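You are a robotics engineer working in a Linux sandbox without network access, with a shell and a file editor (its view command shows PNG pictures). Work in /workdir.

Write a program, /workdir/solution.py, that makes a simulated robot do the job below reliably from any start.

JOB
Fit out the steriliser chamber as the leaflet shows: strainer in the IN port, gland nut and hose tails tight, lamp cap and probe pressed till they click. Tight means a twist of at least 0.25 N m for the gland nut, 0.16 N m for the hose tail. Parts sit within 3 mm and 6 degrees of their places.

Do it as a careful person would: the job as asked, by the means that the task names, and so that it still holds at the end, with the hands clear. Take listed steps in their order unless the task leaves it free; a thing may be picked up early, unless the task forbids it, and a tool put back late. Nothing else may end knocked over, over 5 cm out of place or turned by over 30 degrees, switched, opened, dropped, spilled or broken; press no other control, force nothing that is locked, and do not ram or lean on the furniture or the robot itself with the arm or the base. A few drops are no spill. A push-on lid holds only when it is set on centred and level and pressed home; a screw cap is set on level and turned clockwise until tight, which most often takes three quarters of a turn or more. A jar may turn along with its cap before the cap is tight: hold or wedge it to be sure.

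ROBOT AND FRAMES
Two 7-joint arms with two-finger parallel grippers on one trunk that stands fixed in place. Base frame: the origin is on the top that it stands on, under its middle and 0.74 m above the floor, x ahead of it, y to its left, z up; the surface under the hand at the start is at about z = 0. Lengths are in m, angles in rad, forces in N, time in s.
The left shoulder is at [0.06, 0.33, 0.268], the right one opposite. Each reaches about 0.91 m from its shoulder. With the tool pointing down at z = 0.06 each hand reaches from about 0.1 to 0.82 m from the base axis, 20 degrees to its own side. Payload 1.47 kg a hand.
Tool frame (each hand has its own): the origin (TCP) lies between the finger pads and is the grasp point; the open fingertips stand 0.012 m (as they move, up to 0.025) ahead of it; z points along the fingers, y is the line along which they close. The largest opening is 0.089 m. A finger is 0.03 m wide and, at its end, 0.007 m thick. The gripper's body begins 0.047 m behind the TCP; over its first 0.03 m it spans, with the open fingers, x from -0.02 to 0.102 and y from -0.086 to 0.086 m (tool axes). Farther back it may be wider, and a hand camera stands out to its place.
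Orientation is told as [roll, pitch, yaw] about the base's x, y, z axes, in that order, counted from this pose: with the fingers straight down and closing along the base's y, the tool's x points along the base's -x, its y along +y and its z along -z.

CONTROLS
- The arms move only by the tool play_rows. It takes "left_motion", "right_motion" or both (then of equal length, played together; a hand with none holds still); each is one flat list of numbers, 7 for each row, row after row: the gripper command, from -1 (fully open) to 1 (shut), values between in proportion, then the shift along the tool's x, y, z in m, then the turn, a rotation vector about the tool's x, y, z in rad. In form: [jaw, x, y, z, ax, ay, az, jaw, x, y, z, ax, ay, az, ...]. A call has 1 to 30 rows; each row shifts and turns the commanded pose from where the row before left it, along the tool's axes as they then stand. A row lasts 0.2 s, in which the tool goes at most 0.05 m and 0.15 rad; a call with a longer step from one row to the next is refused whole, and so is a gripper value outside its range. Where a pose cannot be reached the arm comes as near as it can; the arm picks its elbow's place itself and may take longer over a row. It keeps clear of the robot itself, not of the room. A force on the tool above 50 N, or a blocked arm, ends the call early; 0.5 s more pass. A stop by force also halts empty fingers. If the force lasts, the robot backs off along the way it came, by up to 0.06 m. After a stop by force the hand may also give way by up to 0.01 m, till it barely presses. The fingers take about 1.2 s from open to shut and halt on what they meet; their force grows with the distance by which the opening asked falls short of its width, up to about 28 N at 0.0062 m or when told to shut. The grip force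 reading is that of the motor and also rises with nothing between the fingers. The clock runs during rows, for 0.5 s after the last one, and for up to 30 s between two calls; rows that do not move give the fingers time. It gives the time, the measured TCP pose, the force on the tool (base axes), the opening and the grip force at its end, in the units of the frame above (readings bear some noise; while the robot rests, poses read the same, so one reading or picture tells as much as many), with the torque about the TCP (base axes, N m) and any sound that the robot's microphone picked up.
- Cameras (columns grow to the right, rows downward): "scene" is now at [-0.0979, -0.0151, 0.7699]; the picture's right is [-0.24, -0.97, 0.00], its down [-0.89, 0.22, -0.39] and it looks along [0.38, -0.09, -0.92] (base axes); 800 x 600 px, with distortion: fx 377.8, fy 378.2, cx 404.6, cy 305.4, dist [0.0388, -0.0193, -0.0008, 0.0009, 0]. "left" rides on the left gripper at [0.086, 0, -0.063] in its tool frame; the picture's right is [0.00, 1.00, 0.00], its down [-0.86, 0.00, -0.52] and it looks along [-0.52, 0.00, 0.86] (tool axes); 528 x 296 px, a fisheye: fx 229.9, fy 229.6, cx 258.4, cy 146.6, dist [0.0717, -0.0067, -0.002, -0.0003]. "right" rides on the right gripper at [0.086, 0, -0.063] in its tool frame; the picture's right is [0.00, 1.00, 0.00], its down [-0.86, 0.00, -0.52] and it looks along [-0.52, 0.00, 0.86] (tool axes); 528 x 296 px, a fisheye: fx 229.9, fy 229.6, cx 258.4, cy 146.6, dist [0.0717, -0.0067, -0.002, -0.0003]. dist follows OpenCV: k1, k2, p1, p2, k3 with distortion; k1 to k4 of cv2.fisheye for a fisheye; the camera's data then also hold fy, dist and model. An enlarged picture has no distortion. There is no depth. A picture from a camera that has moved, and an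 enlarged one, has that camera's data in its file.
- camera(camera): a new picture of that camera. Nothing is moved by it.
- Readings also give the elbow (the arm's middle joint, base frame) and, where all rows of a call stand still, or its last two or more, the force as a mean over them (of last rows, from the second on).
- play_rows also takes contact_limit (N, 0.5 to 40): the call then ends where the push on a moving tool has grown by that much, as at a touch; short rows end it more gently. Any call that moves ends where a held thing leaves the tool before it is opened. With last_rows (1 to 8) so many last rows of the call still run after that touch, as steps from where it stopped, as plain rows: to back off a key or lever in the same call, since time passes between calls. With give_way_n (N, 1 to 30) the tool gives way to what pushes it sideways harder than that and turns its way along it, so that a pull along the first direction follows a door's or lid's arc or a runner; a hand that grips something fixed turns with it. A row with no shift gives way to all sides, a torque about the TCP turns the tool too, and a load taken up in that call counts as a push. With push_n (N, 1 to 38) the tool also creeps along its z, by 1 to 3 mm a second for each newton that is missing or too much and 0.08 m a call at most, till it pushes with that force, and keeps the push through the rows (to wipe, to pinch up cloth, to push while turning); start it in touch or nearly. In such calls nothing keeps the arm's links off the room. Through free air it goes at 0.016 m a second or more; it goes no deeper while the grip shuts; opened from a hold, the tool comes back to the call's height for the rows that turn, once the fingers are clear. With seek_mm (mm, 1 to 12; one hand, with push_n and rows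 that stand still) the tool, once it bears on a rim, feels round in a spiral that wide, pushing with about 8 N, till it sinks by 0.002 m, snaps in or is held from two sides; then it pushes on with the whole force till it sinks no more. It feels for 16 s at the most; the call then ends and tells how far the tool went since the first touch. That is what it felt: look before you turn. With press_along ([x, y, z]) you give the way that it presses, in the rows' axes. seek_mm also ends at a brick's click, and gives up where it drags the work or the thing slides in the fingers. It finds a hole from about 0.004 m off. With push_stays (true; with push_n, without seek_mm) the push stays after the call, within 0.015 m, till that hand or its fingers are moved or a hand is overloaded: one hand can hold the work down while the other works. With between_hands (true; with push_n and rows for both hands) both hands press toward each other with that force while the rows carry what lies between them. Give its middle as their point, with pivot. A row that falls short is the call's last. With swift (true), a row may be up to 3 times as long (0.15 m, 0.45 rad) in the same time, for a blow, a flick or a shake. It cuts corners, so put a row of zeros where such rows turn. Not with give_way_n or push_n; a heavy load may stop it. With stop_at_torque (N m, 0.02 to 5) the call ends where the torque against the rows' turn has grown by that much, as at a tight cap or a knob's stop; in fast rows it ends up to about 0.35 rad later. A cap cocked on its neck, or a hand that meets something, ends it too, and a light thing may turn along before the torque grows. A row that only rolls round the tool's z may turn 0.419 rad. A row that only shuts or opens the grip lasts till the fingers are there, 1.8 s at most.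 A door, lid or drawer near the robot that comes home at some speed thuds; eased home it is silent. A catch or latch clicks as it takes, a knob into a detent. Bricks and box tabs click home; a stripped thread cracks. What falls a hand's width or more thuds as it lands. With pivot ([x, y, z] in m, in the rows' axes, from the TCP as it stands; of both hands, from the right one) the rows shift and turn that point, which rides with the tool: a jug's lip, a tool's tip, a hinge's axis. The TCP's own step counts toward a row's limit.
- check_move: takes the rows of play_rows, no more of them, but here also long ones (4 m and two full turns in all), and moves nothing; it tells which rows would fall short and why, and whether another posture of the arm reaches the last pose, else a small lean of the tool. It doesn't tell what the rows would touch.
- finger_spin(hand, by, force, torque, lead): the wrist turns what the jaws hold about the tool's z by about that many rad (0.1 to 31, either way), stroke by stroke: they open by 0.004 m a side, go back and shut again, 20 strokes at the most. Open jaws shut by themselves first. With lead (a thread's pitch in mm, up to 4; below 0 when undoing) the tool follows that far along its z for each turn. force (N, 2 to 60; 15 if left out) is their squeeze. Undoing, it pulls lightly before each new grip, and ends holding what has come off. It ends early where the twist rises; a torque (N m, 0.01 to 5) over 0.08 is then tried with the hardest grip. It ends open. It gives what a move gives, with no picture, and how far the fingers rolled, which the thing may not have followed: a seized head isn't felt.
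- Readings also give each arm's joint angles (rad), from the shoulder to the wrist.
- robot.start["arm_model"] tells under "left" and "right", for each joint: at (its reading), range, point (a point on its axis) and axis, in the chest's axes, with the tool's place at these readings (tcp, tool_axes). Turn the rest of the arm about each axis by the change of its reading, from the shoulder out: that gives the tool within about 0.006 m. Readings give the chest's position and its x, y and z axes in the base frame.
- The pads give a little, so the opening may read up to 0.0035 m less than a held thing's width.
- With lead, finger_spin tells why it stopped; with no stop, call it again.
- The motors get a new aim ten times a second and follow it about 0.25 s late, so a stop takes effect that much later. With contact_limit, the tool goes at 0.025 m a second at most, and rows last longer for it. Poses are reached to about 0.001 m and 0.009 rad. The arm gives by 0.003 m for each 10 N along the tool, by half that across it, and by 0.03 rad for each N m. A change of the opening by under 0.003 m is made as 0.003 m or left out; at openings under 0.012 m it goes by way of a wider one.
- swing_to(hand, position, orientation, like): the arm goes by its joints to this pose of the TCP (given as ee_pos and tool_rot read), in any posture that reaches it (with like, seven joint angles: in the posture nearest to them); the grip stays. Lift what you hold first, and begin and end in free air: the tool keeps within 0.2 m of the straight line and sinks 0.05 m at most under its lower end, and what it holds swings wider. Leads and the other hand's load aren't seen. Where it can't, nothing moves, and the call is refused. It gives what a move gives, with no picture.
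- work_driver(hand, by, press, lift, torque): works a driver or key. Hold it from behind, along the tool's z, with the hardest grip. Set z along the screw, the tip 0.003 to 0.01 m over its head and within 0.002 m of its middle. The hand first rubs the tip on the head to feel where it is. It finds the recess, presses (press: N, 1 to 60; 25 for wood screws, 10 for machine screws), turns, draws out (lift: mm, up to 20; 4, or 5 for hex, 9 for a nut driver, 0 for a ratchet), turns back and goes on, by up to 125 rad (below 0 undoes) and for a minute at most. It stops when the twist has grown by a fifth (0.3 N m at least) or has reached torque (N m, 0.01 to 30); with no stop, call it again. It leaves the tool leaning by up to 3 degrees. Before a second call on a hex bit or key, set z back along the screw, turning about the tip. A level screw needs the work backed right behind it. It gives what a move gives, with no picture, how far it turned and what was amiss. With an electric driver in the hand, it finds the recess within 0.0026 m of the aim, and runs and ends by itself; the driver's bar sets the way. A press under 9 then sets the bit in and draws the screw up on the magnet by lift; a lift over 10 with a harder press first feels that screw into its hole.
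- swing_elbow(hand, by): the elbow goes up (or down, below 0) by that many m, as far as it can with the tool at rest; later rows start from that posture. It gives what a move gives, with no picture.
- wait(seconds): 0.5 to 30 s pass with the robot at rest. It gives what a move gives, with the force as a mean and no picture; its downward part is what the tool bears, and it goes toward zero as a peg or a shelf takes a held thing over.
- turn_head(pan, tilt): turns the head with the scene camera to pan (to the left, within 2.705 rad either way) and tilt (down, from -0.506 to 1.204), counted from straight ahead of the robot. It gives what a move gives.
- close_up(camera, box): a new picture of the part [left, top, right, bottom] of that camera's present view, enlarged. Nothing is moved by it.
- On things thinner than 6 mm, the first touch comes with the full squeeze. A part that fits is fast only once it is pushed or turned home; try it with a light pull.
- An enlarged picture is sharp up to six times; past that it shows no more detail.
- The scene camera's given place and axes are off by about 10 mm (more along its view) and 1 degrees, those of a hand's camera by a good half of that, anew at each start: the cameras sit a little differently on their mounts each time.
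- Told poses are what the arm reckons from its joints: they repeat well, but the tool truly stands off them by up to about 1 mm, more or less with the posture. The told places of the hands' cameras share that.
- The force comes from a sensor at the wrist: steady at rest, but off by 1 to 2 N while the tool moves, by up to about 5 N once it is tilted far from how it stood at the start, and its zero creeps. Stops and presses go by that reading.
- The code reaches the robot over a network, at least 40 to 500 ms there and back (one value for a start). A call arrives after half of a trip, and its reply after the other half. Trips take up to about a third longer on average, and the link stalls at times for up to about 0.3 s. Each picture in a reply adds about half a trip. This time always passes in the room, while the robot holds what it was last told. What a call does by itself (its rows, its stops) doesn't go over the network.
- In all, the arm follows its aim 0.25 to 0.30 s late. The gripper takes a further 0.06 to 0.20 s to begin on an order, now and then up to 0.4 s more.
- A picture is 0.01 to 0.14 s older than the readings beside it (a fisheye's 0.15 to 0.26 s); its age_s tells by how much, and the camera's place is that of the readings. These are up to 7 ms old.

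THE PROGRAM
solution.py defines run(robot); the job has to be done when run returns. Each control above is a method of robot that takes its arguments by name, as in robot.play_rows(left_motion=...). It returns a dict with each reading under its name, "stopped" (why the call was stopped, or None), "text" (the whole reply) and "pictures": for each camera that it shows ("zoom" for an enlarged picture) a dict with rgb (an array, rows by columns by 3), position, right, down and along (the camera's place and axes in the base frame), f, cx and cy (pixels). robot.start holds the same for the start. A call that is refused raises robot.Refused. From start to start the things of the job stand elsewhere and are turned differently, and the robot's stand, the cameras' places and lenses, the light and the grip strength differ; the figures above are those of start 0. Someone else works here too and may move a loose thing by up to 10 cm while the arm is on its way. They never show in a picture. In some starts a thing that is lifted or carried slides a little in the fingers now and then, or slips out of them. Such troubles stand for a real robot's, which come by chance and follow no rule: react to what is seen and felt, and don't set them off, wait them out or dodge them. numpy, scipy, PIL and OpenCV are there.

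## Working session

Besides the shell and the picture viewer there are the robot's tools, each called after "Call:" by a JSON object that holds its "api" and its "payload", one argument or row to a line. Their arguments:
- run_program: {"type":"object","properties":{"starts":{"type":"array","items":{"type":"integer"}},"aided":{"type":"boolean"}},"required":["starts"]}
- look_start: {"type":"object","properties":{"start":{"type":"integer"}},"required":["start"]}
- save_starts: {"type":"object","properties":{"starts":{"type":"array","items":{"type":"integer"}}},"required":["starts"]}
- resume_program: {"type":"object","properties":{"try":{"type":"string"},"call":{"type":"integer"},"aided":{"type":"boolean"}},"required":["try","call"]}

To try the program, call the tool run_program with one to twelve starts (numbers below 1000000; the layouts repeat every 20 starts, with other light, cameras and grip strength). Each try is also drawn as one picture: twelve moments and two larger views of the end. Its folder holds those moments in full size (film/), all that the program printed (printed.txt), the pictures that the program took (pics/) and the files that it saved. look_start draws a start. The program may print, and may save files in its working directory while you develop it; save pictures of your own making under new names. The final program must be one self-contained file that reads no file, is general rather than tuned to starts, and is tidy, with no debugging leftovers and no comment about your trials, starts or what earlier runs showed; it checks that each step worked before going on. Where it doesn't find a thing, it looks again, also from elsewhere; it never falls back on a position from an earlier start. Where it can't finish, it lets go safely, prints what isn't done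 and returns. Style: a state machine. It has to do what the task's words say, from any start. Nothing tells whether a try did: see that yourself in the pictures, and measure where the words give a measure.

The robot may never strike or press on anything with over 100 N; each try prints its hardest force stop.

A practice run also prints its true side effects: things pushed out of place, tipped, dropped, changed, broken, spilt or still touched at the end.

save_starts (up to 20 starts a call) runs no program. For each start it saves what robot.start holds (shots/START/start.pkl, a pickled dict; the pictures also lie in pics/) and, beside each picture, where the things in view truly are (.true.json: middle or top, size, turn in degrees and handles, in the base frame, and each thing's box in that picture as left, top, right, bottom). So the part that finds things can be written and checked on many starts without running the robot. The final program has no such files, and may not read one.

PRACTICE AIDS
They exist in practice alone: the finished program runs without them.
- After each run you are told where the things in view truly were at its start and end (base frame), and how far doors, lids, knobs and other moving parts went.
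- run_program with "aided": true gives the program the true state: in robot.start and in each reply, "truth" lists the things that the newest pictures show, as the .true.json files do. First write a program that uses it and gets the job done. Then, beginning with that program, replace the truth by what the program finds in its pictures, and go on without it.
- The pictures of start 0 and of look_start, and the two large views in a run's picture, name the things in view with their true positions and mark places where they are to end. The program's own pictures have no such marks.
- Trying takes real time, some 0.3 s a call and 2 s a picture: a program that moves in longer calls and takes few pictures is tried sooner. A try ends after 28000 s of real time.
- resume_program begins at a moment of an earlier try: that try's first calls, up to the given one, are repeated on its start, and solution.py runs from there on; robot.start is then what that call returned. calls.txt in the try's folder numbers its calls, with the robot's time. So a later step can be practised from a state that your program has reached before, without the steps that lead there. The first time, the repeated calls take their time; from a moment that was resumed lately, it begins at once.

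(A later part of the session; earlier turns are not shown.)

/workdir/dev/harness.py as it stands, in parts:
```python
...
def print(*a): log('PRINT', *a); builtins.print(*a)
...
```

Call:
{"api": "run_program", "payload": {
  "starts": [70,78,71,74,62,61,63,66,68,75,77,79]
}}

```text
start 70: the program ran to its end; ended at 1020 s after 591 calls; force stops 0; side effects: none; picture: runs/046_start70/film.png
truly, at the start (base frame, m): quartz sleeve middle [0.349, 0.443, 0.056], turned -108.0 degrees; sleeve seal middle [0.442, 0.124, 0.004], turned -141.0 degrees; purple lamp middle [0.333, 0.391, 0.065], turned -108.0 degrees; inlet strainer middle [0.512, 0.267, 0.016], turned -73.0 degrees; gland nut middle [0.121, -0.194, 0.011], turned 34.0 degrees; lamp cap middle [0.241, -0.328, 0.016], turned -47.0 degrees; hose tail middle [0.137, -0.084, 0.016], turned -68.0 degrees; hose tail middle [0.28, -0.08, 0.016], turned -39.0 degrees; temperature probe middle [0.19, 0.101, 0.01], turned -30.0 degrees; lamp block middle [0.326, 0.372, 0.014], turned -108.0 degrees; leaflet middle [0.59, -0.02, 0.133], turned -89.0 degrees
truly, at the end (base frame, m): quartz sleeve middle [0.369, 0.08, 0.068], turned -95.0 degrees; sleeve seal middle [0.37, 0.08, 0.109], turned -134.0 degrees; purple lamp middle [0.369, 0.08, 0.081], turned -107.0 degrees; inlet strainer middle [0.37, 0.16, 0.05], turned -57.0 degrees; gland nut middle [0.37, 0.08, 0.108], turned 29.0 degrees; lamp cap middle [0.37, 0.08, 0.134], turned 89.0 degrees; hose tail middle [0.37, 0.0, 0.105], turned 79.0 degrees; hose tail middle [0.37, 0.16, 0.071], turned -87.0 degrees; temperature probe middle [0.312, 0.08, 0.058], turned 62.0 degrees; lamp block middle [0.326, 0.372, 0.014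], turned -108.0 degrees
The gland nut bears a twist of 0.44 N m.
The hose tail bears a twist of 0.57 N m.
The hose tail bears a twist of 0.26 N m.
SET_DOWN: the right arm's swing fell short: stopped (right hand): the held thing left the tool; the commanded pose is now the measured one
The chamber is fitted out.

start 78: the program ran to its end; ended at 948 s after 524 calls; force stops 0; side effects: none; picture: runs/046_start78/film.png
truly, at the start (base frame, m): quartz sleeve middle [0.316, 0.413, 0.056], turned -82.0 degrees; sleeve seal middle [0.243, 0.196, 0.004], turned -147.0 degrees; purple lamp middle [0.324, 0.358, 0.065], turned -82.0 degrees; inlet strainer middle [0.274, 0.29, 0.016], turned -65.0 degrees; gland nut middle [0.381, -0.169, 0.011], turned -178.0 degrees; lamp cap middle [0.09, -0.112, 0.016], turned 30.0 degrees; hose tail middle [0.159, -0.107, 0.016], turned -23.0 degrees; hose tail middle [0.209, -0.255, 0.016], turned 75.0 degrees; temperature probe middle [0.253, -0.124, 0.01], turned 171.0 degrees; leaflet middle [0.516, 0.134, 0.133], turned -87.0 degrees
truly, at the end (base frame, m): quartz sleeve middle [0.319, 0.03, 0.068], turned -96.0 degrees; sleeve seal middle [0.32, 0.03, 0.109], turned -156.0 degrees; purple lamp middle [0.319, 0.029, 0.081], turned -82.0 degrees; inlet strainer middle [0.32, 0.11, 0.05], turned -156.0 degrees; gland nut middle [0.32, 0.03, 0.108], turned -134.0 degrees; lamp cap middle [0.32, 0.03, 0.134], turned 45.0 degrees; hose tail middle [0.32, -0.05, 0.105], turned 62.0 degrees; hose tail middle [0.32, 0.11, 0.071], turned -69.0 degrees; temperature probe middle [0.262, 0.03, 0.057], turned -150.0 degrees; lamp block middle [0.326, 0.338, 0.014], turned -82.0 degrees
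The gland nut bears a twist of 0.68 N m.
The hose tail bears a twist of 0.28 N m.
The hose tail bears a twist of 0.23 N m.
The chamber is fitted out.

start 71: the program ran to its end; ended at 1176 s after 593 calls; force stops 0; side effects: none; picture: runs/046_start71/film.png
truly, at the start (base frame, m): quartz sleeve middle [0.271, 0.258, 0.056], turned -82.0 degrees; sleeve seal middle [0.15, -0.288, 0.004], turned 170.0 degrees; purple lamp middle [0.279, 0.204, 0.065], turned -82.0 degrees; inlet strainer middle [0.201, 0.021, 0.016], turned 118.0 degrees; gland nut middle [0.398, -0.102, 0.011], turned -74.0 degrees; lamp cap middle [0.392, -0.387, 0.016], turned 35.0 degrees; hose tail middle [0.215, -0.065, 0.016], turned -105.0 degrees; hose tail middle [0.219, -0.182, 0.016], turned -90.0 degrees; temperature probe middle [0.4, 0.099, 0.01], turned -9.0 degrees; leaflet middle [0.557, -0.061, 0.133], turned -94.0 degrees; lamp block middle [0.281, 0.184, 0.014], turned -82.0 degrees; thread tape middle [0.57, 0.33, 0.008], turned -90.0 degrees; pipe tee middle [0.608, 0.424, 0.013], turned -60.0 degrees
truly, at the end (base frame, m): quartz sleeve middle [0.32, -0.12, 0.068], turned -67.0 degrees; purple lamp middle [0.321, -0.121, 0.081], turned -68.0 degrees; inlet strainer middle [0.32, -0.04, 0.05], turned 135.0 degrees; gland nut middle [0.32, -0.12, 0.108], turned 167.0 degrees; lamp cap middle [0.32, -0.12, 0.134], turned 35.0 degrees; hose tail middle [0.32, -0.04, 0.071], turned -144.0 degrees; hose tail middle [0.32, -0.2, 0.105], turned 93.0 degrees; temperature probe middle [0.262, -0.12, 0.057], turned 150.0 degrees; parts box middle [0.58, -0.58, 0.058], turned -96.0 degrees
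TAKE: the right hand fell short of the sleeve seal
The gland nut bears a twist of 0.38 N m.
The hose tail bears a twist of 0.23 N m.
The hose tail bears a twist of 0.25 N m.
The chamber is fitted out.

start 74: the program ran to its end; ended at 1228 s after 647 calls; force stops 0; side effects: none; picture: runs/046_start74/film.png
truly, at the start (base frame, m): quartz sleeve middle [0.342, 0.267, 0.056], turned -81.0 degrees; sleeve seal middle [0.206, -0.312, 0.004], turned 164.0 degrees; purple lamp middle [0.351, 0.213, 0.065], turned -81.0 degrees; inlet strainer middle [0.163, 0.21, 0.016], turned 50.0 degrees; gland nut middle [0.156, -0.106, 0.011], turned -87.0 degrees; lamp cap middle [0.375, -0.338, 0.016], turned 154.0 degrees; hose tail middle [0.146, 0.048, 0.016], turned 123.0 degrees; hose tail middle [0.396, -0.098, 0.016], turned -59.0 degrees; temperature probe middle [0.267, 0.102, 0.01], turned 134.0 degrees; leaflet middle [0.545, -0.069, 0.133], turned -91.0 degrees; lamp block middle [0.355, 0.193, 0.014], turned -81.0 degrees; thread tape middle [0.57, 0.38, 0.008], turned -90.0 degrees
truly, at the end (base frame, m): quartz sleeve middle [0.32, -0.069, 0.068], turned -110.0 degrees; sleeve seal middle [0.321, -0.07, 0.109], turned -80.0 degrees; purple lamp middle [0.32, -0.069, 0.081], turned -145.0 degrees; inlet strainer middle [0.32, 0.01, 0.05], turned 106.0 degrees; gland nut middle [0.32, -0.07, 0.108], turned -57.0 degrees; lamp cap middle [0.32, -0.07, 0.134], turned -131.0 degrees; hose tail middle [0.32, -0.15, 0.105], turned 142.0 degrees; hose tail middle [0.32, 0.01, 0.071], turned -40.0 degrees; temperature probe middle [0.262, -0.07, 0.057], turned 153.0 degrees; parts box middle [0.58, -0.53, 0.058], turned -96.0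 degrees
The gland nut bears a twist of 0.40 N m.
The hose tail bears a twist of 0.24 N m.
TAKE: the hose tail is not where it was
TAKE: the left hand stopped in row 6 (left hand): the held thing left the tool; the commanded pose is now the measured one
The hose tail bears a twist of 0.25 N m.
The chamber is fitted out.

start 62: the program ran to its end; ended at 1155 s after 596 calls; force stops 0; side effects: none; picture: runs/046_start62/film.png
truly, at the start (base frame, m): quartz sleeve middle [0.299, 0.241, 0.056], turned -113.0 degrees; sleeve seal middle [0.092, -0.051, 0.004], turned -86.0 degrees; purple lamp middle [0.277, 0.19, 0.065], turned -113.0 degrees; inlet strainer middle [0.173, 0.113, 0.016], turned -166.0 degrees; gland nut middle [0.261, -0.225, 0.011], turned -98.0 degrees; lamp cap middle [0.168, -0.143, 0.016], turned 165.0 degrees; hose tail middle [0.03, -0.093, 0.016], turned -32.0 degrees; hose tail middle [0.292, -0.332, 0.016], turned -22.0 degrees; temperature probe middle [0.12, 0.121, 0.01], turned -81.0 degrees; leaflet middle [0.469, 0.029, 0.133], turned -87.0 degrees; lamp block middle [0.27, 0.172, 0.014], turned -113.0 degrees
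truly, at the end (base frame, m): quartz sleeve middle [0.269, -0.07, 0.068], turned 161.0 degrees; sleeve seal middle [0.27, -0.07, 0.109], turned -48.0 degrees; purple lamp middle [0.269, -0.07, 0.081], turned -98.0 degrees; inlet strainer middle [0.27, 0.01, 0.05], turned -167.0 degrees; gland nut middle [0.27, -0.07, 0.108], turned -112.0 degrees; lamp cap middle [0.27, -0.07, 0.134], turned -165.0 degrees; hose tail middle [0.27, -0.15, 0.105], turned 143.0 degrees; hose tail middle [0.27, 0.01, 0.071], turned -131.0 degrees; temperature probe middle [0.212, -0.07, 0.057], turned -159.0 degrees; parts box middle [0.53, -0.53, 0.058], turned -96.0 degrees
TAKE: the left hand stopped in row 6 (left hand): the held thing left the tool; the commanded pose is now the measured one
TAKE: the left hand stopped in row 7 (left hand): the held thing left the tool; the commanded pose is now the measured one
The gland nut bears a twist of 0.44 N m.
TAKE: the fingers did not close on the lamp cap
The hose tail bears a twist of 0.23 N m.
The hose tail bears a twist of 0.25 N m.
The chamber is fitted out.

start 61: the program ran to its end; ended at 998 s after 512 calls; force stops 0; side effects: none; picture: runs/046_start61/film.png
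truly, at the start (base frame, m): quartz sleeve middle [0.375, 0.306, 0.056], turned -107.0 degrees; sleeve seal middle [0.199, -0.053, 0.004], turned -15.0 degrees; purple lamp middle [0.359, 0.254, 0.065], turned -107.0 degrees; inlet strainer middle [0.216, 0.127, 0.016], turned 122.0 degrees; gland nut middle [0.38, -0.275, 0.011], turned -50.0 degrees; lamp cap middle [0.442, -0.189, 0.016], turned 148.0 degrees; hose tail middle [0.079, -0.086, 0.016], turned -119.0 degrees; hose tail middle [0.315, -0.36, 0.016], turned -166.0 degrees; temperature probe middle [0.218, 0.01, 0.01], turned 10.0 degrees; lamp block middle [0.353, 0.235, 0.014], turned -107.0 degrees; leaflet middle [0.598, 0.039, 0.133], turned -87.0 degrees; thread tape middle [0.62, 0.43, 0.008], turned -90.0 degrees; parts box middle [0.63, -0.48, 0.058], turned -96.0 degrees
truly, at the end (base frame, m): quartz sleeve middle [0.37, -0.02, 0.068], turned 179.0 degrees; sleeve seal middle [0.37, -0.02, 0.109], turned 29.0 degrees; purple lamp middle [0.37, -0.019, 0.081], turned -114.0 degrees; inlet strainer middle [0.37, 0.06, 0.05], turned 108.0 degrees; gland nut middle [0.37, -0.02, 0.108], turned -37.0 degrees; lamp cap middle [0.37, -0.02, 0.134], turned 163.0 degrees; hose tail middle [0.37, 0.06, 0.071], turned -107.0 degrees; hose tail middle [0.37, -0.1, 0.105], turned -79.0 degrees; temperature probe middle [0.312, -0.02, 0.057], turned 166.0 degrees
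The gland nut bears a twist of 0.32 N m.
The hose tail bears a twist of 0.25 N m.
The hose tail bears a twist of 0.24 N m.
The chamber is fitted out.

start 63: the program ran to its end; ended at 924 s after 491 calls; force stops 0; side effects: none; picture: runs/046_start63/film.png
truly, at the start (base frame, m): quartz sleeve middle [0.417, 0.253, 0.056], turned -115.0 degrees; sleeve seal middle [0.468, 0.026, 0.004], turned 119.0 degrees; purple lamp middle [0.394, 0.203, 0.065], turned -115.0 degrees; inlet strainer middle [0.471, -0.057, 0.016], turned -139.0 degrees; gland nut middle [0.249, -0.166, 0.011], turned -81.0 degrees; lamp cap middle [0.32, -0.424, 0.016], turned 112.0 degrees; hose tail middle [0.305, -0.249, 0.016], turned -58.0 degrees; hose tail middle [0.402, -0.324, 0.016], turned -119.0 degrees; temperature probe middle [0.153, 0.035, 0.01], turned -173.0 degrees; lamp block middle [0.386, 0.185, 0.014], turned -115.0 degrees; leaflet middle [0.614, -0.088, 0.133], turned -87.0 degrees
truly, at the end (base frame, m): quartz sleeve middle [0.37, -0.07, 0.068], turned 164.0 degrees; sleeve seal middle [0.37, -0.07, 0.109], turned 110.0 degrees; purple lamp middle [0.371, -0.071, 0.081], turned -176.0 degrees; inlet strainer middle [0.37, 0.01, 0.05], turned -35.0 degrees; gland nut middle [0.37, -0.07, 0.108], turned -52.0 degrees; lamp cap middle [0.37, -0.07, 0.134], turned 126.0 degrees; hose tail middle [0.37, 0.01, 0.071], turned -103.0 degrees; hose tail middle [0.37, -0.15, 0.105], turned 110.0 degrees; temperature probe middle [0.312, -0.07, 0.057], turned 150.0 degrees
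The gland nut bears a twist of 0.32 N m.
The hose tail bears a twist of 0.28 N m.
The hose tail bears a twist of 0.23 N m.
The chamber is fitted out.

start 66: the program ran to its end; ended at 1329 s after 706 calls; force stops 0; side effects: none; picture: runs/046_start66/film.png
truly, at the start (base frame, m): quartz sleeve middle [0.354, 0.326, 0.056], turned -99.0 degrees; sleeve seal middle [0.225, -0.236, 0.004], turned 173.0 degrees; purple lamp middle [0.345, 0.272, 0.065], turned -99.0 degrees; inlet strainer middle [0.32, 0.394, 0.016], turned 119.0 degrees; gland nut middle [0.241, -0.32, 0.011], turned -165.0 degrees; lamp cap middle [0.151, -0.384, 0.016], turned -144.0 degrees; hose tail middle [0.048, -0.139, 0.016], turned 27.0 degrees; hose tail middle [0.406, -0.202, 0.016], turned -78.0 degrees; temperature probe middle [0.21, 0.166, 0.01], turned 114.0 degrees; leaflet middle [0.557, -0.077, 0.133], turned -87.0 degrees; lamp block middle [0.342, 0.252, 0.014], turned -99.0 degrees; thread tape middle [0.57, 0.43, 0.008], turned -90.0 degrees
truly, at the end (base frame, m): quartz sleeve middle [0.32, -0.02, 0.068], turned -149.0 degrees; sleeve seal middle [0.32, -0.02, 0.109], turned 89.0 degrees; purple lamp middle [0.32, -0.019, 0.081], turned -125.0 degrees; inlet strainer middle [0.32, 0.06, 0.05], turned 13.0 degrees; gland nut middle [0.32, -0.02, 0.108], turned -166.0 degrees; lamp cap middle [0.32, -0.02, 0.134], turned 170.0 degrees; hose tail middle [0.32, -0.1, 0.105], turned 21.0 degrees; hose tail middle [0.32, 0.06, 0.071], turned -100.0 degrees; temperature probe middle [0.262, -0.02, 0.057], turned 73.0 degrees
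SET_DOWN: the right arm's swing fell short: stopped (right hand): the held thing left the tool; the commanded pose is now the measured one
The gland nut bears a twist of 0.33 N m.
The hose tail bears a twist of 0.23 N m.
TAKE: the fingers did not close on the hose tail
TAKE: the right hand stopped in row 7 (right hand): the held thing left the tool; the commanded pose is now the measured one
TAKE: the right hand fell short of the hose tail
The hose tail bears a twist of 0.28 N m.
The chamber is fitted out.

start 68: the program ran to its end; ended at 1004 s after 533 calls; force stops 0; side effects: none; picture: runs/046_start68/film.png
truly, at the start (base frame, m): quartz sleeve middle [0.36, 0.262, 0.056], turned -83.0 degrees; sleeve seal middle [0.169, -0.3, 0.004], turned 54.0 degrees; purple lamp middle [0.367, 0.208, 0.065], turned -83.0 degrees; inlet strainer middle [0.221, -0.093, 0.016], turned 134.0 degrees; gland nut middle [0.117, -0.209, 0.011], turned -179.0 degrees; lamp cap middle [0.379, -0.461, 0.016], turned 150.0 degrees; hose tail middle [0.434, -0.31, 0.016], turned -58.0 degrees; hose tail middle [0.344, -0.573, 0.016], turned 80.0 degrees; temperature probe middle [0.239, 0.08, 0.01], turned 111.0 degrees; lamp block middle [0.369, 0.188, 0.014], turned -83.0 degrees; thread tape middle [0.62, 0.33, 0.008], turned -90.0 degrees; leaflet middle [0.618, -0.114, 0.133], turned -89.0 degrees; pipe tee middle [0.658, 0.424, 0.013], turned -60.0 degrees
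truly, at the end (base frame, m): quartz sleeve middle [0.37, -0.12, 0.068], turned -86.0 degrees; purple lamp middle [0.371, -0.12, 0.081], turned -68.0 degrees; inlet strainer middle [0.37, -0.04, 0.05], turned 88.0 degrees; gland nut middle [0.37, -0.12, 0.108], turned 167.0 degrees; lamp cap middle [0.37, -0.12, 0.134], turned -105.0 degrees; hose tail middle [0.37, -0.04, 0.071], turned 43.0 degrees; hose tail middle [0.37, -0.2, 0.105], turned -71.0 degrees; temperature probe middle [0.312, -0.12, 0.057], turned 120.0 degrees
The gland nut bears a twist of 0.42 N m.
TAKE: the hose tail is not where it was
The hose tail bears a twist of 0.27 N m.
The hose tail bears a twist of 0.28 N m.
The chamber is fitted out.

start 75: the program ran to its end; ended at 1044 s after 565 calls; force stops 0; side effects: none; picture: runs/046_start75/film.png
truly, at the start (base frame, m): quartz sleeve middle [0.422, 0.292, 0.056], turned -101.0 degrees; sleeve seal middle [0.455, -0.017, 0.004], turned 69.0 degrees; purple lamp middle [0.411, 0.238, 0.065], turned -101.0 degrees; inlet strainer middle [0.273, 0.072, 0.016], turned 110.0 degrees; gland nut middle [0.199, -0.316, 0.011], turned -112.0 degrees; lamp cap middle [0.317, -0.166, 0.016], turned 26.0 degrees; hose tail middle [0.418, -0.156, 0.016], turned 44.0 degrees; hose tail middle [0.325, -0.277, 0.016], turned -22.0 degrees; temperature probe middle [0.542, 0.26, 0.01], turned 95.0 degrees; leaflet middle [0.603, -0.079, 0.133], turned -87.0 degrees; lamp block middle [0.407, 0.219, 0.014], turned -101.0 degrees
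truly, at the end (base frame, m): quartz sleeve middle [0.37, -0.02, 0.068], turned -116.0 degrees; sleeve seal middle [0.37, -0.02, 0.109], turned 64.0 degrees; purple lamp middle [0.369, -0.021, 0.081], turned -116.0 degrees; inlet strainer middle [0.371, 0.06, 0.05], turned 136.0 degrees; gland nut middle [0.37, -0.02, 0.108], turned -70.0 degrees; lamp cap middle [0.37, -0.02, 0.134], turned 26.0 degrees; hose tail middle [0.37, -0.1, 0.105], turned -99.0 degrees; hose tail middle [0.37, 0.06, 0.071], turned -74.0 degrees; temperature probe middle [0.312, -0.02, 0.057], turned -161.0 degrees
TAKE: the fingers met something on the way to the gland nut
The gland nut bears a twist of 0.40 N m.
The hose tail bears a twist of 0.26 N m.
The hose tail bears a twist of 0.23 N m.
The chamber is fitted out.

start 77: the program ran to its end; ended at 1184 s after 578 calls; force stops 0; side effects: none; picture: runs/046_start77/film.png
truly, at the start (base frame, m): quartz sleeve middle [0.319, 0.15, 0.056], turned -67.0 degrees; sleeve seal middle [0.443, -0.49, 0.004], turned -150.0 degrees; purple lamp middle [0.34, 0.099, 0.065], turned -67.0 degrees; inlet strainer middle [0.167, -0.023, 0.016], turned 21.0 degrees; gland nut middle [0.328, -0.379, 0.011], turned 80.0 degrees; lamp cap middle [0.097, -0.219, 0.016], turned 75.0 degrees; hose tail middle [0.165, -0.176, 0.016], turned -105.0 degrees; hose tail middle [0.262, -0.57, 0.016], turned -34.0 degrees; temperature probe middle [0.167, 0.156, 0.01], turned 113.0 degrees; leaflet middle [0.567, -0.108, 0.133], turned -92.0 degrees; lamp block middle [0.348, 0.081, 0.014], turned -67.0 degrees; thread tape middle [0.57, 0.28, 0.008], turned -90.0 degrees
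truly, at the end (base frame, m): quartz sleeve middle [0.32, -0.17, 0.068], turned -52.0 degrees; sleeve seal middle [0.32, -0.17, 0.109], turned -52.0 degrees; purple lamp middle [0.321, -0.171, 0.081], turned -53.0 degrees; inlet strainer middle [0.32, -0.09, 0.05], turned -12.0 degrees; gland nut middle [0.32, -0.17, 0.108], turned 112.0 degrees; lamp cap middle [0.32, -0.17, 0.134], turned 135.0 degrees; hose tail middle [0.32, -0.25, 0.105], turned -92.0 degrees; hose tail middle [0.32, -0.09, 0.071], turned 140.0 degrees; temperature probe middle [0.262, -0.17, 0.057], turned 145.0 degrees; parts box middle [0.58, -0.63, 0.058], turned -96.0 degrees
The gland nut bears a twist of 0.38 N m.
TAKE: the hose tail is not where it was
The hose tail bears a twist of 0.23 N m.
The hose tail bears a twist of 0.23 N m.
The chamber is fitted out.

start 79: the program ran to its end; ended at 973 s after 513 calls; force stops 0; side effects: none; picture: runs/046_start79/film.png
truly, at the start (base frame, m): quartz sleeve middle [0.343, 0.123, 0.056], turned -103.0 degrees; sleeve seal middle [0.227, -0.046, 0.004], turned 10.0 degrees; purple lamp middle [0.331, 0.069, 0.065], turned -103.0 degrees; inlet strainer middle [0.252, -0.111, 0.016], turned -89.0 degrees; gland nut middle [0.186, -0.535, 0.011], turned -7.0 degrees; lamp cap middle [0.317, -0.476, 0.016], turned -132.0 degrees; hose tail middle [0.151, -0.119, 0.016], turned 14.0 degrees; hose tail middle [0.266, -0.19, 0.016], turned 150.0 degrees; temperature probe middle [0.438, -0.182, 0.009], turned 14.0 degrees; parts box middle [0.63, -0.63, 0.058], turned -96.0 degrees; leaflet middle [0.607, -0.265, 0.133], turned -88.0 degrees; lamp block middle [0.326, 0.049, 0.014], turned -103.0 degrees
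truly, at the end (base frame, m): quartz sleeve middle [0.37, -0.171, 0.068], turned -147.0 degrees; sleeve seal middle [0.37, -0.17, 0.109], turned 3.0 degrees; purple lamp middle [0.37, -0.17, 0.081], turned -147.0 degrees; inlet strainer middle [0.37, -0.09, 0.05], turned -60.0 degrees; gland nut middle [0.37, -0.17, 0.108], turned 20.0 degrees; lamp cap middle [0.37, -0.17, 0.134], turned -131.0 degrees; hose tail middle [0.37, -0.09, 0.071], turned 166.0 degrees; hose tail middle [0.37, -0.25, 0.105], turned -157.0 degrees; temperature probe middle [0.312, -0.17, 0.057], turned 134.0 degrees
The gland nut bears a twist of 0.42 N m.
The hose tail bears a twist of 0.24 N m.
The hose tail bears a twist of 0.26 N m.
The chamber is fitted out.
```

```bash
cd /workdir; ls runs/046_start70 runs/046_start70/film; ls runs/046_start68/pics | grep png | tr '\n' ' ' | cut -c1-1500; echo; echo "probe heights in aided logs:"; grep -h "INSPECT temperature probe.*true (" runs/03[12]*/log.txt | sed 's/.*true //' | awk -F'[][]' '{split($2,a,","); print a[3], $3}' | sort | uniq -c | sort -k2 | head -30; python3 - <<'E'
import glob,re
# twist history of the last strokes
for f in sorted(glob.glob('/workdir/runs/045*/log.txt'))[:7]:
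    L=open(f).read().split('\n')
    for i,l in enumerate(L):
        if l.startswith('SCREWED'):
            h=[]
            for m in L[max(i-22,0):i]:
                t=re.search(r"play_ . \((\d+), \[.*?\], \[.*?, .*?, (.*?)\]\).* T \[.*?, .*?, (.*?)\] w (\S+) (\S+)",m)
                if t and float(t[5])>5: h.append(('S' if 'stop_at' in m else 'g' if float(t[2])==0 else '')+t[3])
            print(f.split('/')[-2][-2:],l.split()[1:3],' '.join(h[-12:]))
E
```

```text
runs/046_start70:
calls.txt
film
film.png
pics
printed.txt
solution.py

runs/046_start70/film:
00_0s.png
01_36s.png
02_67s.png
03_129s.png
04_182s.png
05_253s.png
06_353s.png
07_487s.png
08_669s.png
09_782s.png
10_920s.png
11_1020s.png
000_left.png 000_right.png 000_scene.png 008_scene.png 015_zoom.png 016_zoom.png 021_zoom.png 022_zoom.png 030_zoom.png 031_zoom.png 036_zoom.png 037_zoom.png 041_zoom.png 042_scene.png 047_scene.png 048_zoom.png 049_zoom.png 050_zoom.png 051_zoom.png 052_zoom.png 053_zoom.png 054_zoom.png 055_zoom.png 056_zoom.png 057_zoom.png 058_zoom.png 059_zoom.png 064_zoom.png 074_zoom.png 084_zoom.png 091_zoom.png 112_zoom.png 125_zoom.png 132_zoom.png 144_zoom.png 149_zoom.png 166_zoom.png 176_zoom.png 235_zoom.png 241_zoom.png 250_zoom.png 259_zoom.png 266_zoom.png 274_zoom.png 282_zoom.png 294_zoom.png 300_zoom.png 308_zoom.png 316_zoom.png 322_zoom.png 329_scene.png 330_zoom.png 331_zoom.png 332_zoom.png 333_zoom.png 334_zoom.png 335_zoom.png 336_zoom.png 337_zoom.png 338_zoom.png 339_zoom.png 340_zoom.png 341_zoom.png 346_zoom.png 360_zoom.png 374_zoom.png 383_zoom.png 450_zoom.png 456_zoom.png 471_zoom.png 479_zoom.png 545_zoom.png 551_zoom.png 559_zoom.png 567_zoom.png 580_zoom.png 

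probe heights in aided logs:
      7  0.057 , np.float64(0.5), 0)
      2  0.057 , np.float64(0.5), 1)
      1  0.058 , np.float64(1.5), 1)
      1  0.063 , np.float64(6.5), 1)
      1  0.064 , np.float64(7.5), 1)
      1  0.068 , np.float64(11.5), 1)
      1  0.069 , np.float64(12.5), 0)
      1  0.069 , np.float64(12.5), 1)
      1  0.07 , np.float64(13.5), 1)
      1  0.071 , np.float64(14.5), 1)
44 ['gland', 'nut'] 0.09 0.4 0.52 0.5 0.54 0.49 0.49 0.44 g0.0 S-0.25 g0.36 0.86
44 ['hose', 'tail'] S0.04 g0.0 S-0.14 g0.0 0.14 0.17 0.19 0.21 0.23 0.25 0.25 0.29
44 ['hose', 'tail'] S0.04 g0.0 S-0.13 g0.02 0.16 0.17 0.19 0.22 0.23 0.26 0.26 0.3
45 ['gland', 'nut'] g0.0 S0.01 g-0.01 S0.01 g-0.01 S-0.4 g0.04 0.26 0.21 0.54 0.22 0.81
45 ['hose', 'tail'] S-0.02 g0.0 S-0.15 g0.01 0.15 0.18 0.19 0.21 0.21 0.24 0.25 0.29
45 ['hose', 'tail'] g0.03 S0.04 g0.0 S-0.03 g0.03 S-0.16 g0.02 0.17 0.18 0.2 0.23 0.26
47 ['gland', 'nut'] g0.01 S0.03 g-0.04 S0.02 g-0.03 S-0.42 g-0.32 0.22 0.32 0.32 0.4
47 ['hose', 'tail'] g-0.02 S0.01 g-0.02 S0.02 g0.0 S-0.17 g0.0 0.2 0.22 0.23 0.26 0.26
47 ['hose', 'tail'] S-0.12 g0.0 0.11 0.13 0.15 0.17 0.19 0.21 0.22 0.23 0.23 0.28
49 ['gland', 'nut'] g0.0 S0.02 g0.0 S0.03 g-0.01 S-0.38 g-0.42 0.18 0.24 0.35 0.61
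49 ['hose', 'tail'] g0.02 S-0.01 g-0.02 S-0.16 g0.01 0.14 0.16 0.19 0.18 0.2 0.2 0.25
49 ['hose', 'tail'] 0.21 0.2 0.24 0.18 0.14 0.0 g-0.01 S-0.27 g-0.01 0.22 0.26 0.29
51 ['gland', 'nut'] g0.0 S0.01 g-0.01 S-0.33 g0.17 0.25 0.44 0.4 0.11 0.28 0.23 0.38
51 ['hose', 'tail'] g0.01 0.14 0.14 0.16 0.18 0.19 0.2 0.24 0.26 0.17 0.29 0.28
51 ['hose', 'tail'] S-0.02 g-0.03 S-0.09 g-0.01 0.14 0.15 0.17 0.2 0.18 0.21 0.23 0.28
52 ['gland', 'nut'] S0.07 g0.04 S0.06 g0.03 S-0.1 g0.16 -0.06 0.3 0.29 0.64 0.63
52 ['hose', 'tail'] 0.23 0.24 0.28 0.25 0.19 0.15 0.3 0.32 0.3 0.28 0.27 0.45
52 ['hose', 'tail'] S0.04 g0.03 S0.0 g0.02 S-0.13 g0.03 0.19 0.21 0.22 0.24 0.27 0.28
```

View /workdir/runs/046_start70/film.png

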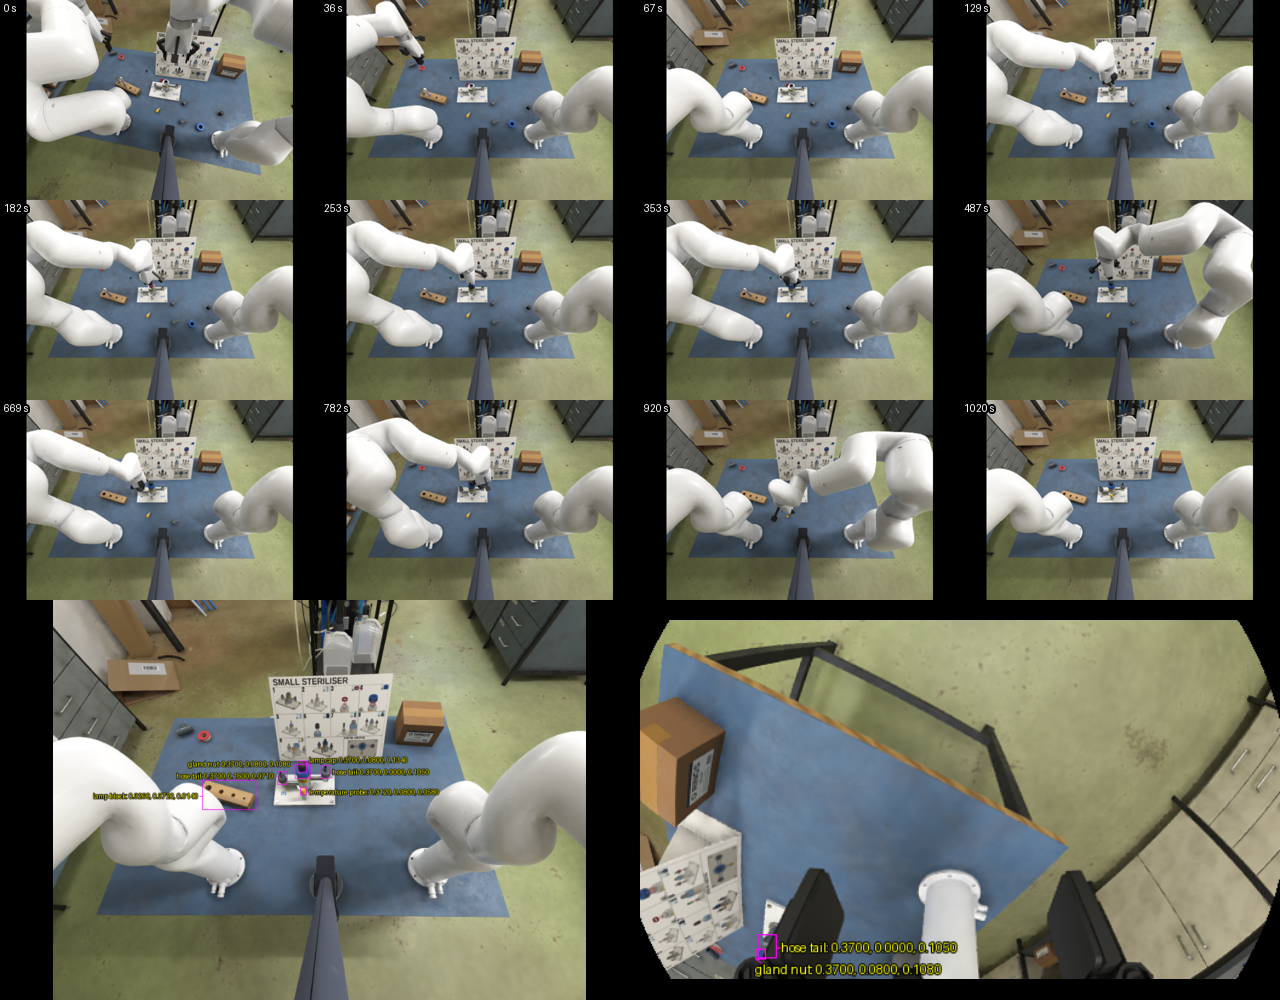

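```bash
cd /workdir; for s in 44 45; do n=$(grep -n "^SCREWED gland" runs/045_start$s/log.txt | cut -d: -f1); sed -n "$((n-26)),${n}p" runs/045_start$s/log.txt | sed -E 's/ (right|left) joints allow[^|]*//' | cut -c1-230; echo; done; python3 - <<'E'
import glob,re,numpy as np
idle=[]
for f in sorted(glob.glob('/workdir/runs/04[45]*/log.txt')):
    L=open(f).read().split('\n'); st=False; prev=None
    for l in L:
        if l.startswith('STATE'): st=l.startswith('STATE screw')
        t=re.search(r"play_ .* T \[.*?, .*?, (.*?)\] w (\S+) (\S+)",l)
        if t and st:
            if prev and prev[1]<2 and float(t[3])>5: idle.append(prev[0])
            prev=(float(t[1]),float(t[3]))
print(len(idle),np.percentile(idle,[0,1,50,99,100]))
E
```

```text
  # 188 415.1 play_ r (1, [0.0, 0.0, 0.0], [0.0, 0.0, 0.0])  p [370.4, -119.9, 124.6] [0.0, -0.003, -2.527] F [-0.3, 0.0, -0.1] T [0.01, -0.02, 0.01] w 0.0496 27.2
  # 189 416.4 play_ r (29, [0.0, 0.0, 0.5], [0.0, 0.0, 2.85]) {'stop_at_torque': 0.12} p [370.4, -119.9, 124.5] [-0.002, -0.003, -2.709] F [-0.6, 0.8, 0.3] T [-0.23, -0.12, 0.06] w 0.0496 27.0| stopped in row 4 (right hand): the t
  # 190 417.4 play_ r (1, [0.0, 0.0, 0.0], [0.0, 0.0, 0.0])  p [370.3, -119.9, 124.4] [-0.002, -0.003, -2.707] F [-0.2, -0.2, 0.0] T [0.02, -0.02, 0.0] w 0.0583 0.1
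  # 191 418.4 play_ r (1, [0.0, 0.0, 0.0], [0.0, -0.0, -0.18])  p [370.5, -120.1, 124.4] [0.0, -0.003, -2.52] F [-0.1, 0.1, -0.2] T [-0.02, -0.01, 0.0] w 0.0583 0.1
  # 192 419.2 play_ r (1, [0.5, 0.3, 0.5], [-0.0, 0.0, -0.0])  p [370.4, -120.1, 124.3] [0.0, -0.004, -2.524] F [-0.1, 0.2, 0.0] T [-0.04, -0.01, 0.0] w 0.0583 0.1
  # 193 421.0 play_ r (1, [0.0, 0.0, 0.0], [0.0, 0.0, 0.0])  p [371.0, -119.5, 124.5] [-0.002, -0.004, -2.522] F [-1.2, -0.9, 1.9] T [0.12, 0.07, -0.06] w 0.05 27.9
  # 194 421.9 play_ r (1, [0.0, 0.0, 0.0], [0.0, 0.0, 0.03])  p [371.0, -119.5, 124.4] [-0.002, -0.004, -2.548] F [-1.5, -0.1, 2.5] T [0.12, 0.11, 0.2] w 0.05 27.4
  # 195 422.7 play_ r (1, [0.0, 0.0, 0.0], [0.0, 0.0, 0.03])  p [371.0, -119.5, 124.3] [-0.002, -0.003, -2.574] F [0.0, 0.7, 0.0] T [-0.45, -0.26, 0.09] w 0.05 26.8
  # 196 423.6 play_ r (1, [0.0, 0.0, 0.0], [0.0, 0.0, 0.03])  p [371.0, -119.5, 124.2] [0.0, -0.004, -2.604] F [0.6, -0.8, -0.2] T [0.36, 0.18, 0.4] w 0.05 27.3
  # 198 425.6 play_ r (1, [0.0, 0.0, 0.0], [0.0, 0.0, 0.03])  p [371.0, -119.4, 124.1] [0.0, -0.004, -2.626] F [0.2, -0.3, 0.1] T [-0.22, -0.14, 0.52] w 0.05 28.1
  # 200 427.5 play_ r (1, [0.0, 0.0, 0.0], [0.0, 0.0, 0.03])  p [371.1, -119.2, 123.9] [0.002, -0.004, -2.651] F [0.3, -0.7, 0.1] T [-0.11, -0.08, 0.5] w 0.05 27.6
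  # 202 429.5 play_ r (1, [0.0, 0.0, 0.0], [0.0, 0.0, 0.03])  p [371.1, -119.2, 123.8] [0.003, -0.003, -2.683] F [0.4, -0.5, -0.4] T [-0.05, -0.02, 0.54] w 0.05 27.2
  # 204 431.5 play_ r (1, [0.0, 0.0, 0.0], [0.0, 0.0, 0.03])  p [371.0, -119.2, 123.7] [0.003, -0.004, -2.716] F [0.1, -0.5, -0.4] T [-0.12, -0.08, 0.49] w 0.05 27.5
  # 206 433.5 play_ r (1, [0.0, 0.0, 0.0], [0.0, 0.0, 0.03])  p [371.0, -119.2, 123.6] [0.003, -0.004, -2.747] F [0.1, -0.6, -0.3] T [0.01, -0.03, 0.49] w 0.05 26.7
  # 208 435.4 play_ r (1, [0.0, 0.0, 0.0], [0.0, 0.0, 0.03])  p [371.0, -119.4, 123.5] [0.002, 0.0, -2.779] F [0.1, -0.6, -0.4] T [0.05, 0.0, 0.44] w 0.0496 27.1
  # 210 437.8 play_ r (1, [0.0, 0.0, 0.0], [0.0, 0.0, 0.0])  p [370.8, -119.5, 124.0] [0.003, 0.0, -2.792] F [-0.4, -0.2, -0.4] T [0.03, -0.06, -0.01] w 0.0587 0.0
  # 211 438.7 play_ r (1, [0.0, 0.0, 0.0], [0.0, 0.0, -0.27])  p [370.8, -119.5, 123.9] [0.004, 0.0, -2.524] F [-0.3, -0.3, -0.2] T [0.04, -0.04, 0.0] w 0.0587 0.1
  # 212 439.5 play_ r (1, [0.0, 0.0, 0.1], [0.0, 0.0, -0.0])  p [370.8, -119.4, 123.9] [0.004, 0.0, -2.527] F [-0.2, -0.3, -0.3] T [0.04, -0.02, 0.0] w 0.0587 0.0
  # 213 441.5 play_ r (1, [0.0, 0.0, 0.0], [0.0, 0.0, 0.0])  p [370.7, -119.4, 123.9] [0.002, 0.0, -2.52] F [-0.1, 0.3, -0.2] T [-0.42, -0.23, 0.0] w 0.0492 26.8
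  # 214 442.5 play_ r (29, [0.0, 0.0, 0.4], [0.0, 0.0, 2.85]) {'stop_at_torque': 0.12} p [370.7, -119.4, 123.9] [0.002, 0.0, -2.529] F [-0.1, 0.3, 0.1] T [-0.06, -0.04, -0.25] w 0.0492 26.7| stopped in row 2 (right hand): the torq
  # 215 443.5 play_ r (1, [0.0, 0.0, 0.0], [0.0, 0.0, 0.0])  p [370.7, -119.4, 123.8] [0.002, 0.0, -2.527] F [0.0, -0.2, 0.0] T [0.02, 0.0, 0.0] w 0.058 0.1
  # 216 444.4 play_ r (1, [0.0, 0.0, 0.0], [-0.0, -0.0, -0.0])  p [370.7, -119.4, 123.9] [0.002, 0.0, -2.527] F [-0.1, -0.3, 0.1] T [0.03, 0.0, 0.0] w 0.058 0.1
  # 217 445.2 play_ r (1, [-0.0, 0.5, -0.0], [0.0, 0.0, -0.0])  p [370.7, -119.4, 123.9] [0.002, 0.0, -2.527] F [-0.1, -0.2, 0.0] T [0.02, 0.0, 0.0] w 0.058 0.0
  # 218 447.0 play_ r (1, [0.0, 0.0, 0.0], [0.0, 0.0, 0.0])  p [370.7, -119.4, 123.9] [0.0, 0.0, -2.513] F [-0.2, 0.0, 0.1] T [0.18, 0.08, 0.36] w 0.0488 27.0
  # 219 447.9 play_ r (1, [0.0, 0.0, 0.0], [0.0, 0.0, 0.03])  p [370.7, -119.4, 123.8] [0.002, 0.0, -2.524] F [0.4, -1.1, 0.3] T [-0.09, -0.06, 0.86] w 0.0488 27.1
  # 221 450.2 play_ r (1, [0.0, 0.0, 0.0], [0.0, 0.0, 0.0])  p [370.6, -119.4, 123.7] [0.002, -0.002, -2.557] F [-0.2, -0.1, -0.1] T [0.01, -0.02, -0.01] w 0.058 0.0
SCREWED gland nut tight [19.08  0.32 -0.35  2.5 ]

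  # 140 302.8 play_ r (29, [0.0, 0.0, 0.9], [0.0, 0.0, 2.85]) {'stop_at_torque': 0.12} p [319.5, -170.0, 125.1] [0.004, 0.003, 0.775] F [1.6, 1.0, -0.3] T [-0.01, 0.08, -0.01] w 0.0496 22.4
  # 141 304.2 play_ r (1, [0.0, 0.0, 0.0], [0.0, 0.0, 0.0])  p [319.8, -170.0, 126.0] [0.004, 0.003, 0.775] F [-0.4, 0.0, -0.3] T [0.01, -0.06, -0.01] w 0.058 0.1
  # 142 306.8 play_ r (9, [0.0, 0.0, 0.0], [0.0, 0.0, -2.85])  p [319.8, -170.0, 125.4] [0.0, 0.0, -2.654] F [-0.2, 0.0, -0.2] T [0.01, -0.04, -0.01] w 0.058 0.0
  # 143 307.8 play_ r (1, [0.0, 0.0, 0.0], [0.0, 0.0, -0.0])  p [319.6, -170.0, 125.4] [0.0, 0.0, -2.658] F [-0.3, 0.2, -0.4] T [-0.03, -0.05, -0.01] w 0.058 0.2
  # 144 309.8 play_ r (1, [0.0, 0.0, 0.0], [0.0, 0.0, 0.0])  p [319.6, -169.9, 125.5] [0.0, 0.0, -2.658] F [-0.4, 0.1, 0.1] T [-0.01, -0.04, 0.0] w 0.0492 27.0
  # 145 319.6 play_ r (29, [0.0, 0.0, 0.9], [0.0, 0.0, 2.85]) {'stop_at_torque': 0.12} p [320.0, -169.3, 124.5] [-0.004, 0.002, 0.779] F [1.4, 1.4, -3.0] T [-0.07, -0.05, 0.01] w 0.0492 27.8
  # 146 321.6 play_ r (1, [0.0, 0.0, 0.0], [0.0, 0.0, 0.0])  p [320.1, -169.9, 125.6] [-0.004, 0.002, 0.779] F [-0.2, 0.0, -0.2] T [0.0, -0.04, -0.01] w 0.0584 0.0
  # 147 324.3 play_ r (9, [0.0, 0.0, 0.0], [0.0, 0.0, -2.85])  p [320.3, -169.6, 126.1] [0.004, -0.004, -2.653] F [-0.6, 0.3, -0.1] T [-0.03, -0.08, -0.01] w 0.0584 0.0
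  # 148 325.2 play_ r (1, [0.0, 0.0, 0.0], [0.0, 0.0, -0.0])  p [320.0, -169.8, 125.7] [0.003, -0.004, -2.658] F [-0.5, 0.1, -0.1] T [-0.01, -0.08, -0.01] w 0.0584 0.1
  # 149 327.4 play_ r (1, [0.0, 0.0, 0.0], [0.0, 0.0, 0.0])  p [319.9, -169.6, 125.8] [0.003, -0.004, -2.658] F [-0.6, 0.1, 0.2] T [0.02, -0.08, -0.01] w 0.0496 27.5
  # 150 335.0 play_ r (29, [0.0, 0.0, 0.9], [0.0, 0.0, 2.85]) {'stop_at_torque': 0.12} p [319.9, -169.3, 124.7] [0.0, 0.003, 0.775] F [0.2, 1.1, -0.2] T [-0.03, -0.02, 0.01] w 0.0496 26.6
  # 151 336.2 play_ r (1, [0.0, 0.0, 0.0], [0.0, 0.0, 0.0])  p [320.2, -169.5, 125.8] [0.0, 0.003, 0.775] F [-0.5, 0.2, -0.2] T [-0.03, -0.07, -0.01] w 0.0584 0.1
  # 152 338.8 play_ r (9, [0.0, 0.0, 0.0], [0.0, 0.0, -2.85])  p [319.9, -170.0, 125.6] [0.004, 0.0, -2.656] F [-0.4, 0.3, -0.3] T [-0.02, -0.06, -0.01] w 0.0584 0.0
  # 153 339.8 play_ r (1, [0.0, 0.0, 0.0], [0.0, 0.0, -0.0])  p [320.0, -170.0, 125.8] [0.004, 0.0, -2.662] F [-0.5, 0.2, -0.2] T [-0.02, -0.07, -0.01] w 0.0584 0.0
  # 154 341.9 play_ r (1, [0.0, 0.0, 0.0], [0.0, 0.0, 0.0])  p [319.9, -169.7, 126.0] [0.002, 0.0, -2.662] F [-0.4, 0.3, 0.0] T [-0.02, -0.06, -0.01] w 0.0496 27.1
  # 155 343.4 play_ r (29, [0.0, 0.0, 0.0], [0.0, 0.0, 2.85]) {'stop_at_torque': 0.12} p [320.1, -169.6, 125.9] [0.002, 0.0, -2.855] F [0.1, 0.9, 0.0] T [-0.03, -0.04, -0.4] w 0.0496 27.1| stopped in row 4 (right hand): the torque
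  # 156 344.8 play_ r (1, [0.0, 0.0, 0.0], [0.0, 0.0, 0.0])  p [320.0, -169.6, 125.9] [0.002, 0.0, -2.843] F [-0.3, 0.1, -0.3] T [-0.01, -0.05, -0.01] w 0.0584 0.1
  # 157 345.8 play_ r (1, [0.0, 0.0, 0.0], [0.0, -0.0, -0.2])  p [320.0, -169.6, 125.8] [0.002, 0.0, -2.634] F [-0.5, 0.0, -0.3] T [0.0, -0.08, -0.01] w 0.0584 0.1
  # 158 346.8 play_ r (1, [-0.3, 0.0, 2.3], [0.0, 0.0, 0.0])  p [320.0, -169.6, 123.7] [0.002, 0.0, -2.635] F [-0.3, 0.2, -0.1] T [-0.02, -0.05, -0.01] w 0.0584 0.0
  # 159 348.8 play_ r (1, [0.0, 0.0, 0.0], [0.0, 0.0, 0.0])  p [320.0, -169.6, 123.8] [0.004, 0.0, -2.641] F [-0.3, 0.0, 0.4] T [0.34, 0.25, 0.04] w 0.0492 27.1
  # 160 349.8 play_ r (1, [0.0, 0.0, 0.0], [0.0, 0.0, 0.03])  p [320.0, -169.6, 123.8] [0.004, 0.0, -2.66] F [-0.3, -0.1, 0.0] T [-0.01, -0.06, 0.26] w 0.0488 26.8
  # 161 350.7 play_ r (1, [0.0, 0.0, 0.0], [0.0, 0.0, 0.03])  p [320.0, -169.6, 123.8] [0.003, 0.0, -2.688] F [-0.5, -0.1, 0.2] T [0.04, -0.05, 0.21] w 0.0488 26.0
  # 162 351.7 play_ r (1, [0.0, 0.0, 0.0], [0.0, 0.0, 0.03])  p [320.0, -169.5, 123.8] [0.003, 0.0, -2.709] F [-0.1, -0.2, -0.1] T [-0.12, -0.22, 0.54] w 0.0484 25.7
  # 164 354.0 play_ r (1, [0.0, 0.0, 0.0], [0.0, 0.0, 0.03])  p [320.0, -169.5, 123.6] [0.005, 0.0, -2.737] F [0.1, -0.1, -0.1] T [-0.35, -0.3, 0.22] w 0.0484 25.6
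  # 165 355.0 play_ r (1, [0.0, 0.0, 0.0], [0.0, 0.0, 0.03])  p [320.0, -169.5, 123.5] [0.005, 0.002, -2.766] F [0.0, -0.2, -0.1] T [0.04, -0.01, 0.81] w 0.0484 25.8
  # 167 357.6 play_ r (1, [0.0, 0.0, 0.0], [0.0, 0.0, 0.0])  p [320.1, -169.6, 123.3] [-0.003, 0.003, -2.791] F [-0.5, 0.1, -0.2] T [-0.01, -0.08, 0.0] w 0.0576 0.0
SCREWED gland nut tight [18.95  0.56 -0.75  2.1 ]

747 [-0.03 -0.02  0.    0.03  0.04]
```

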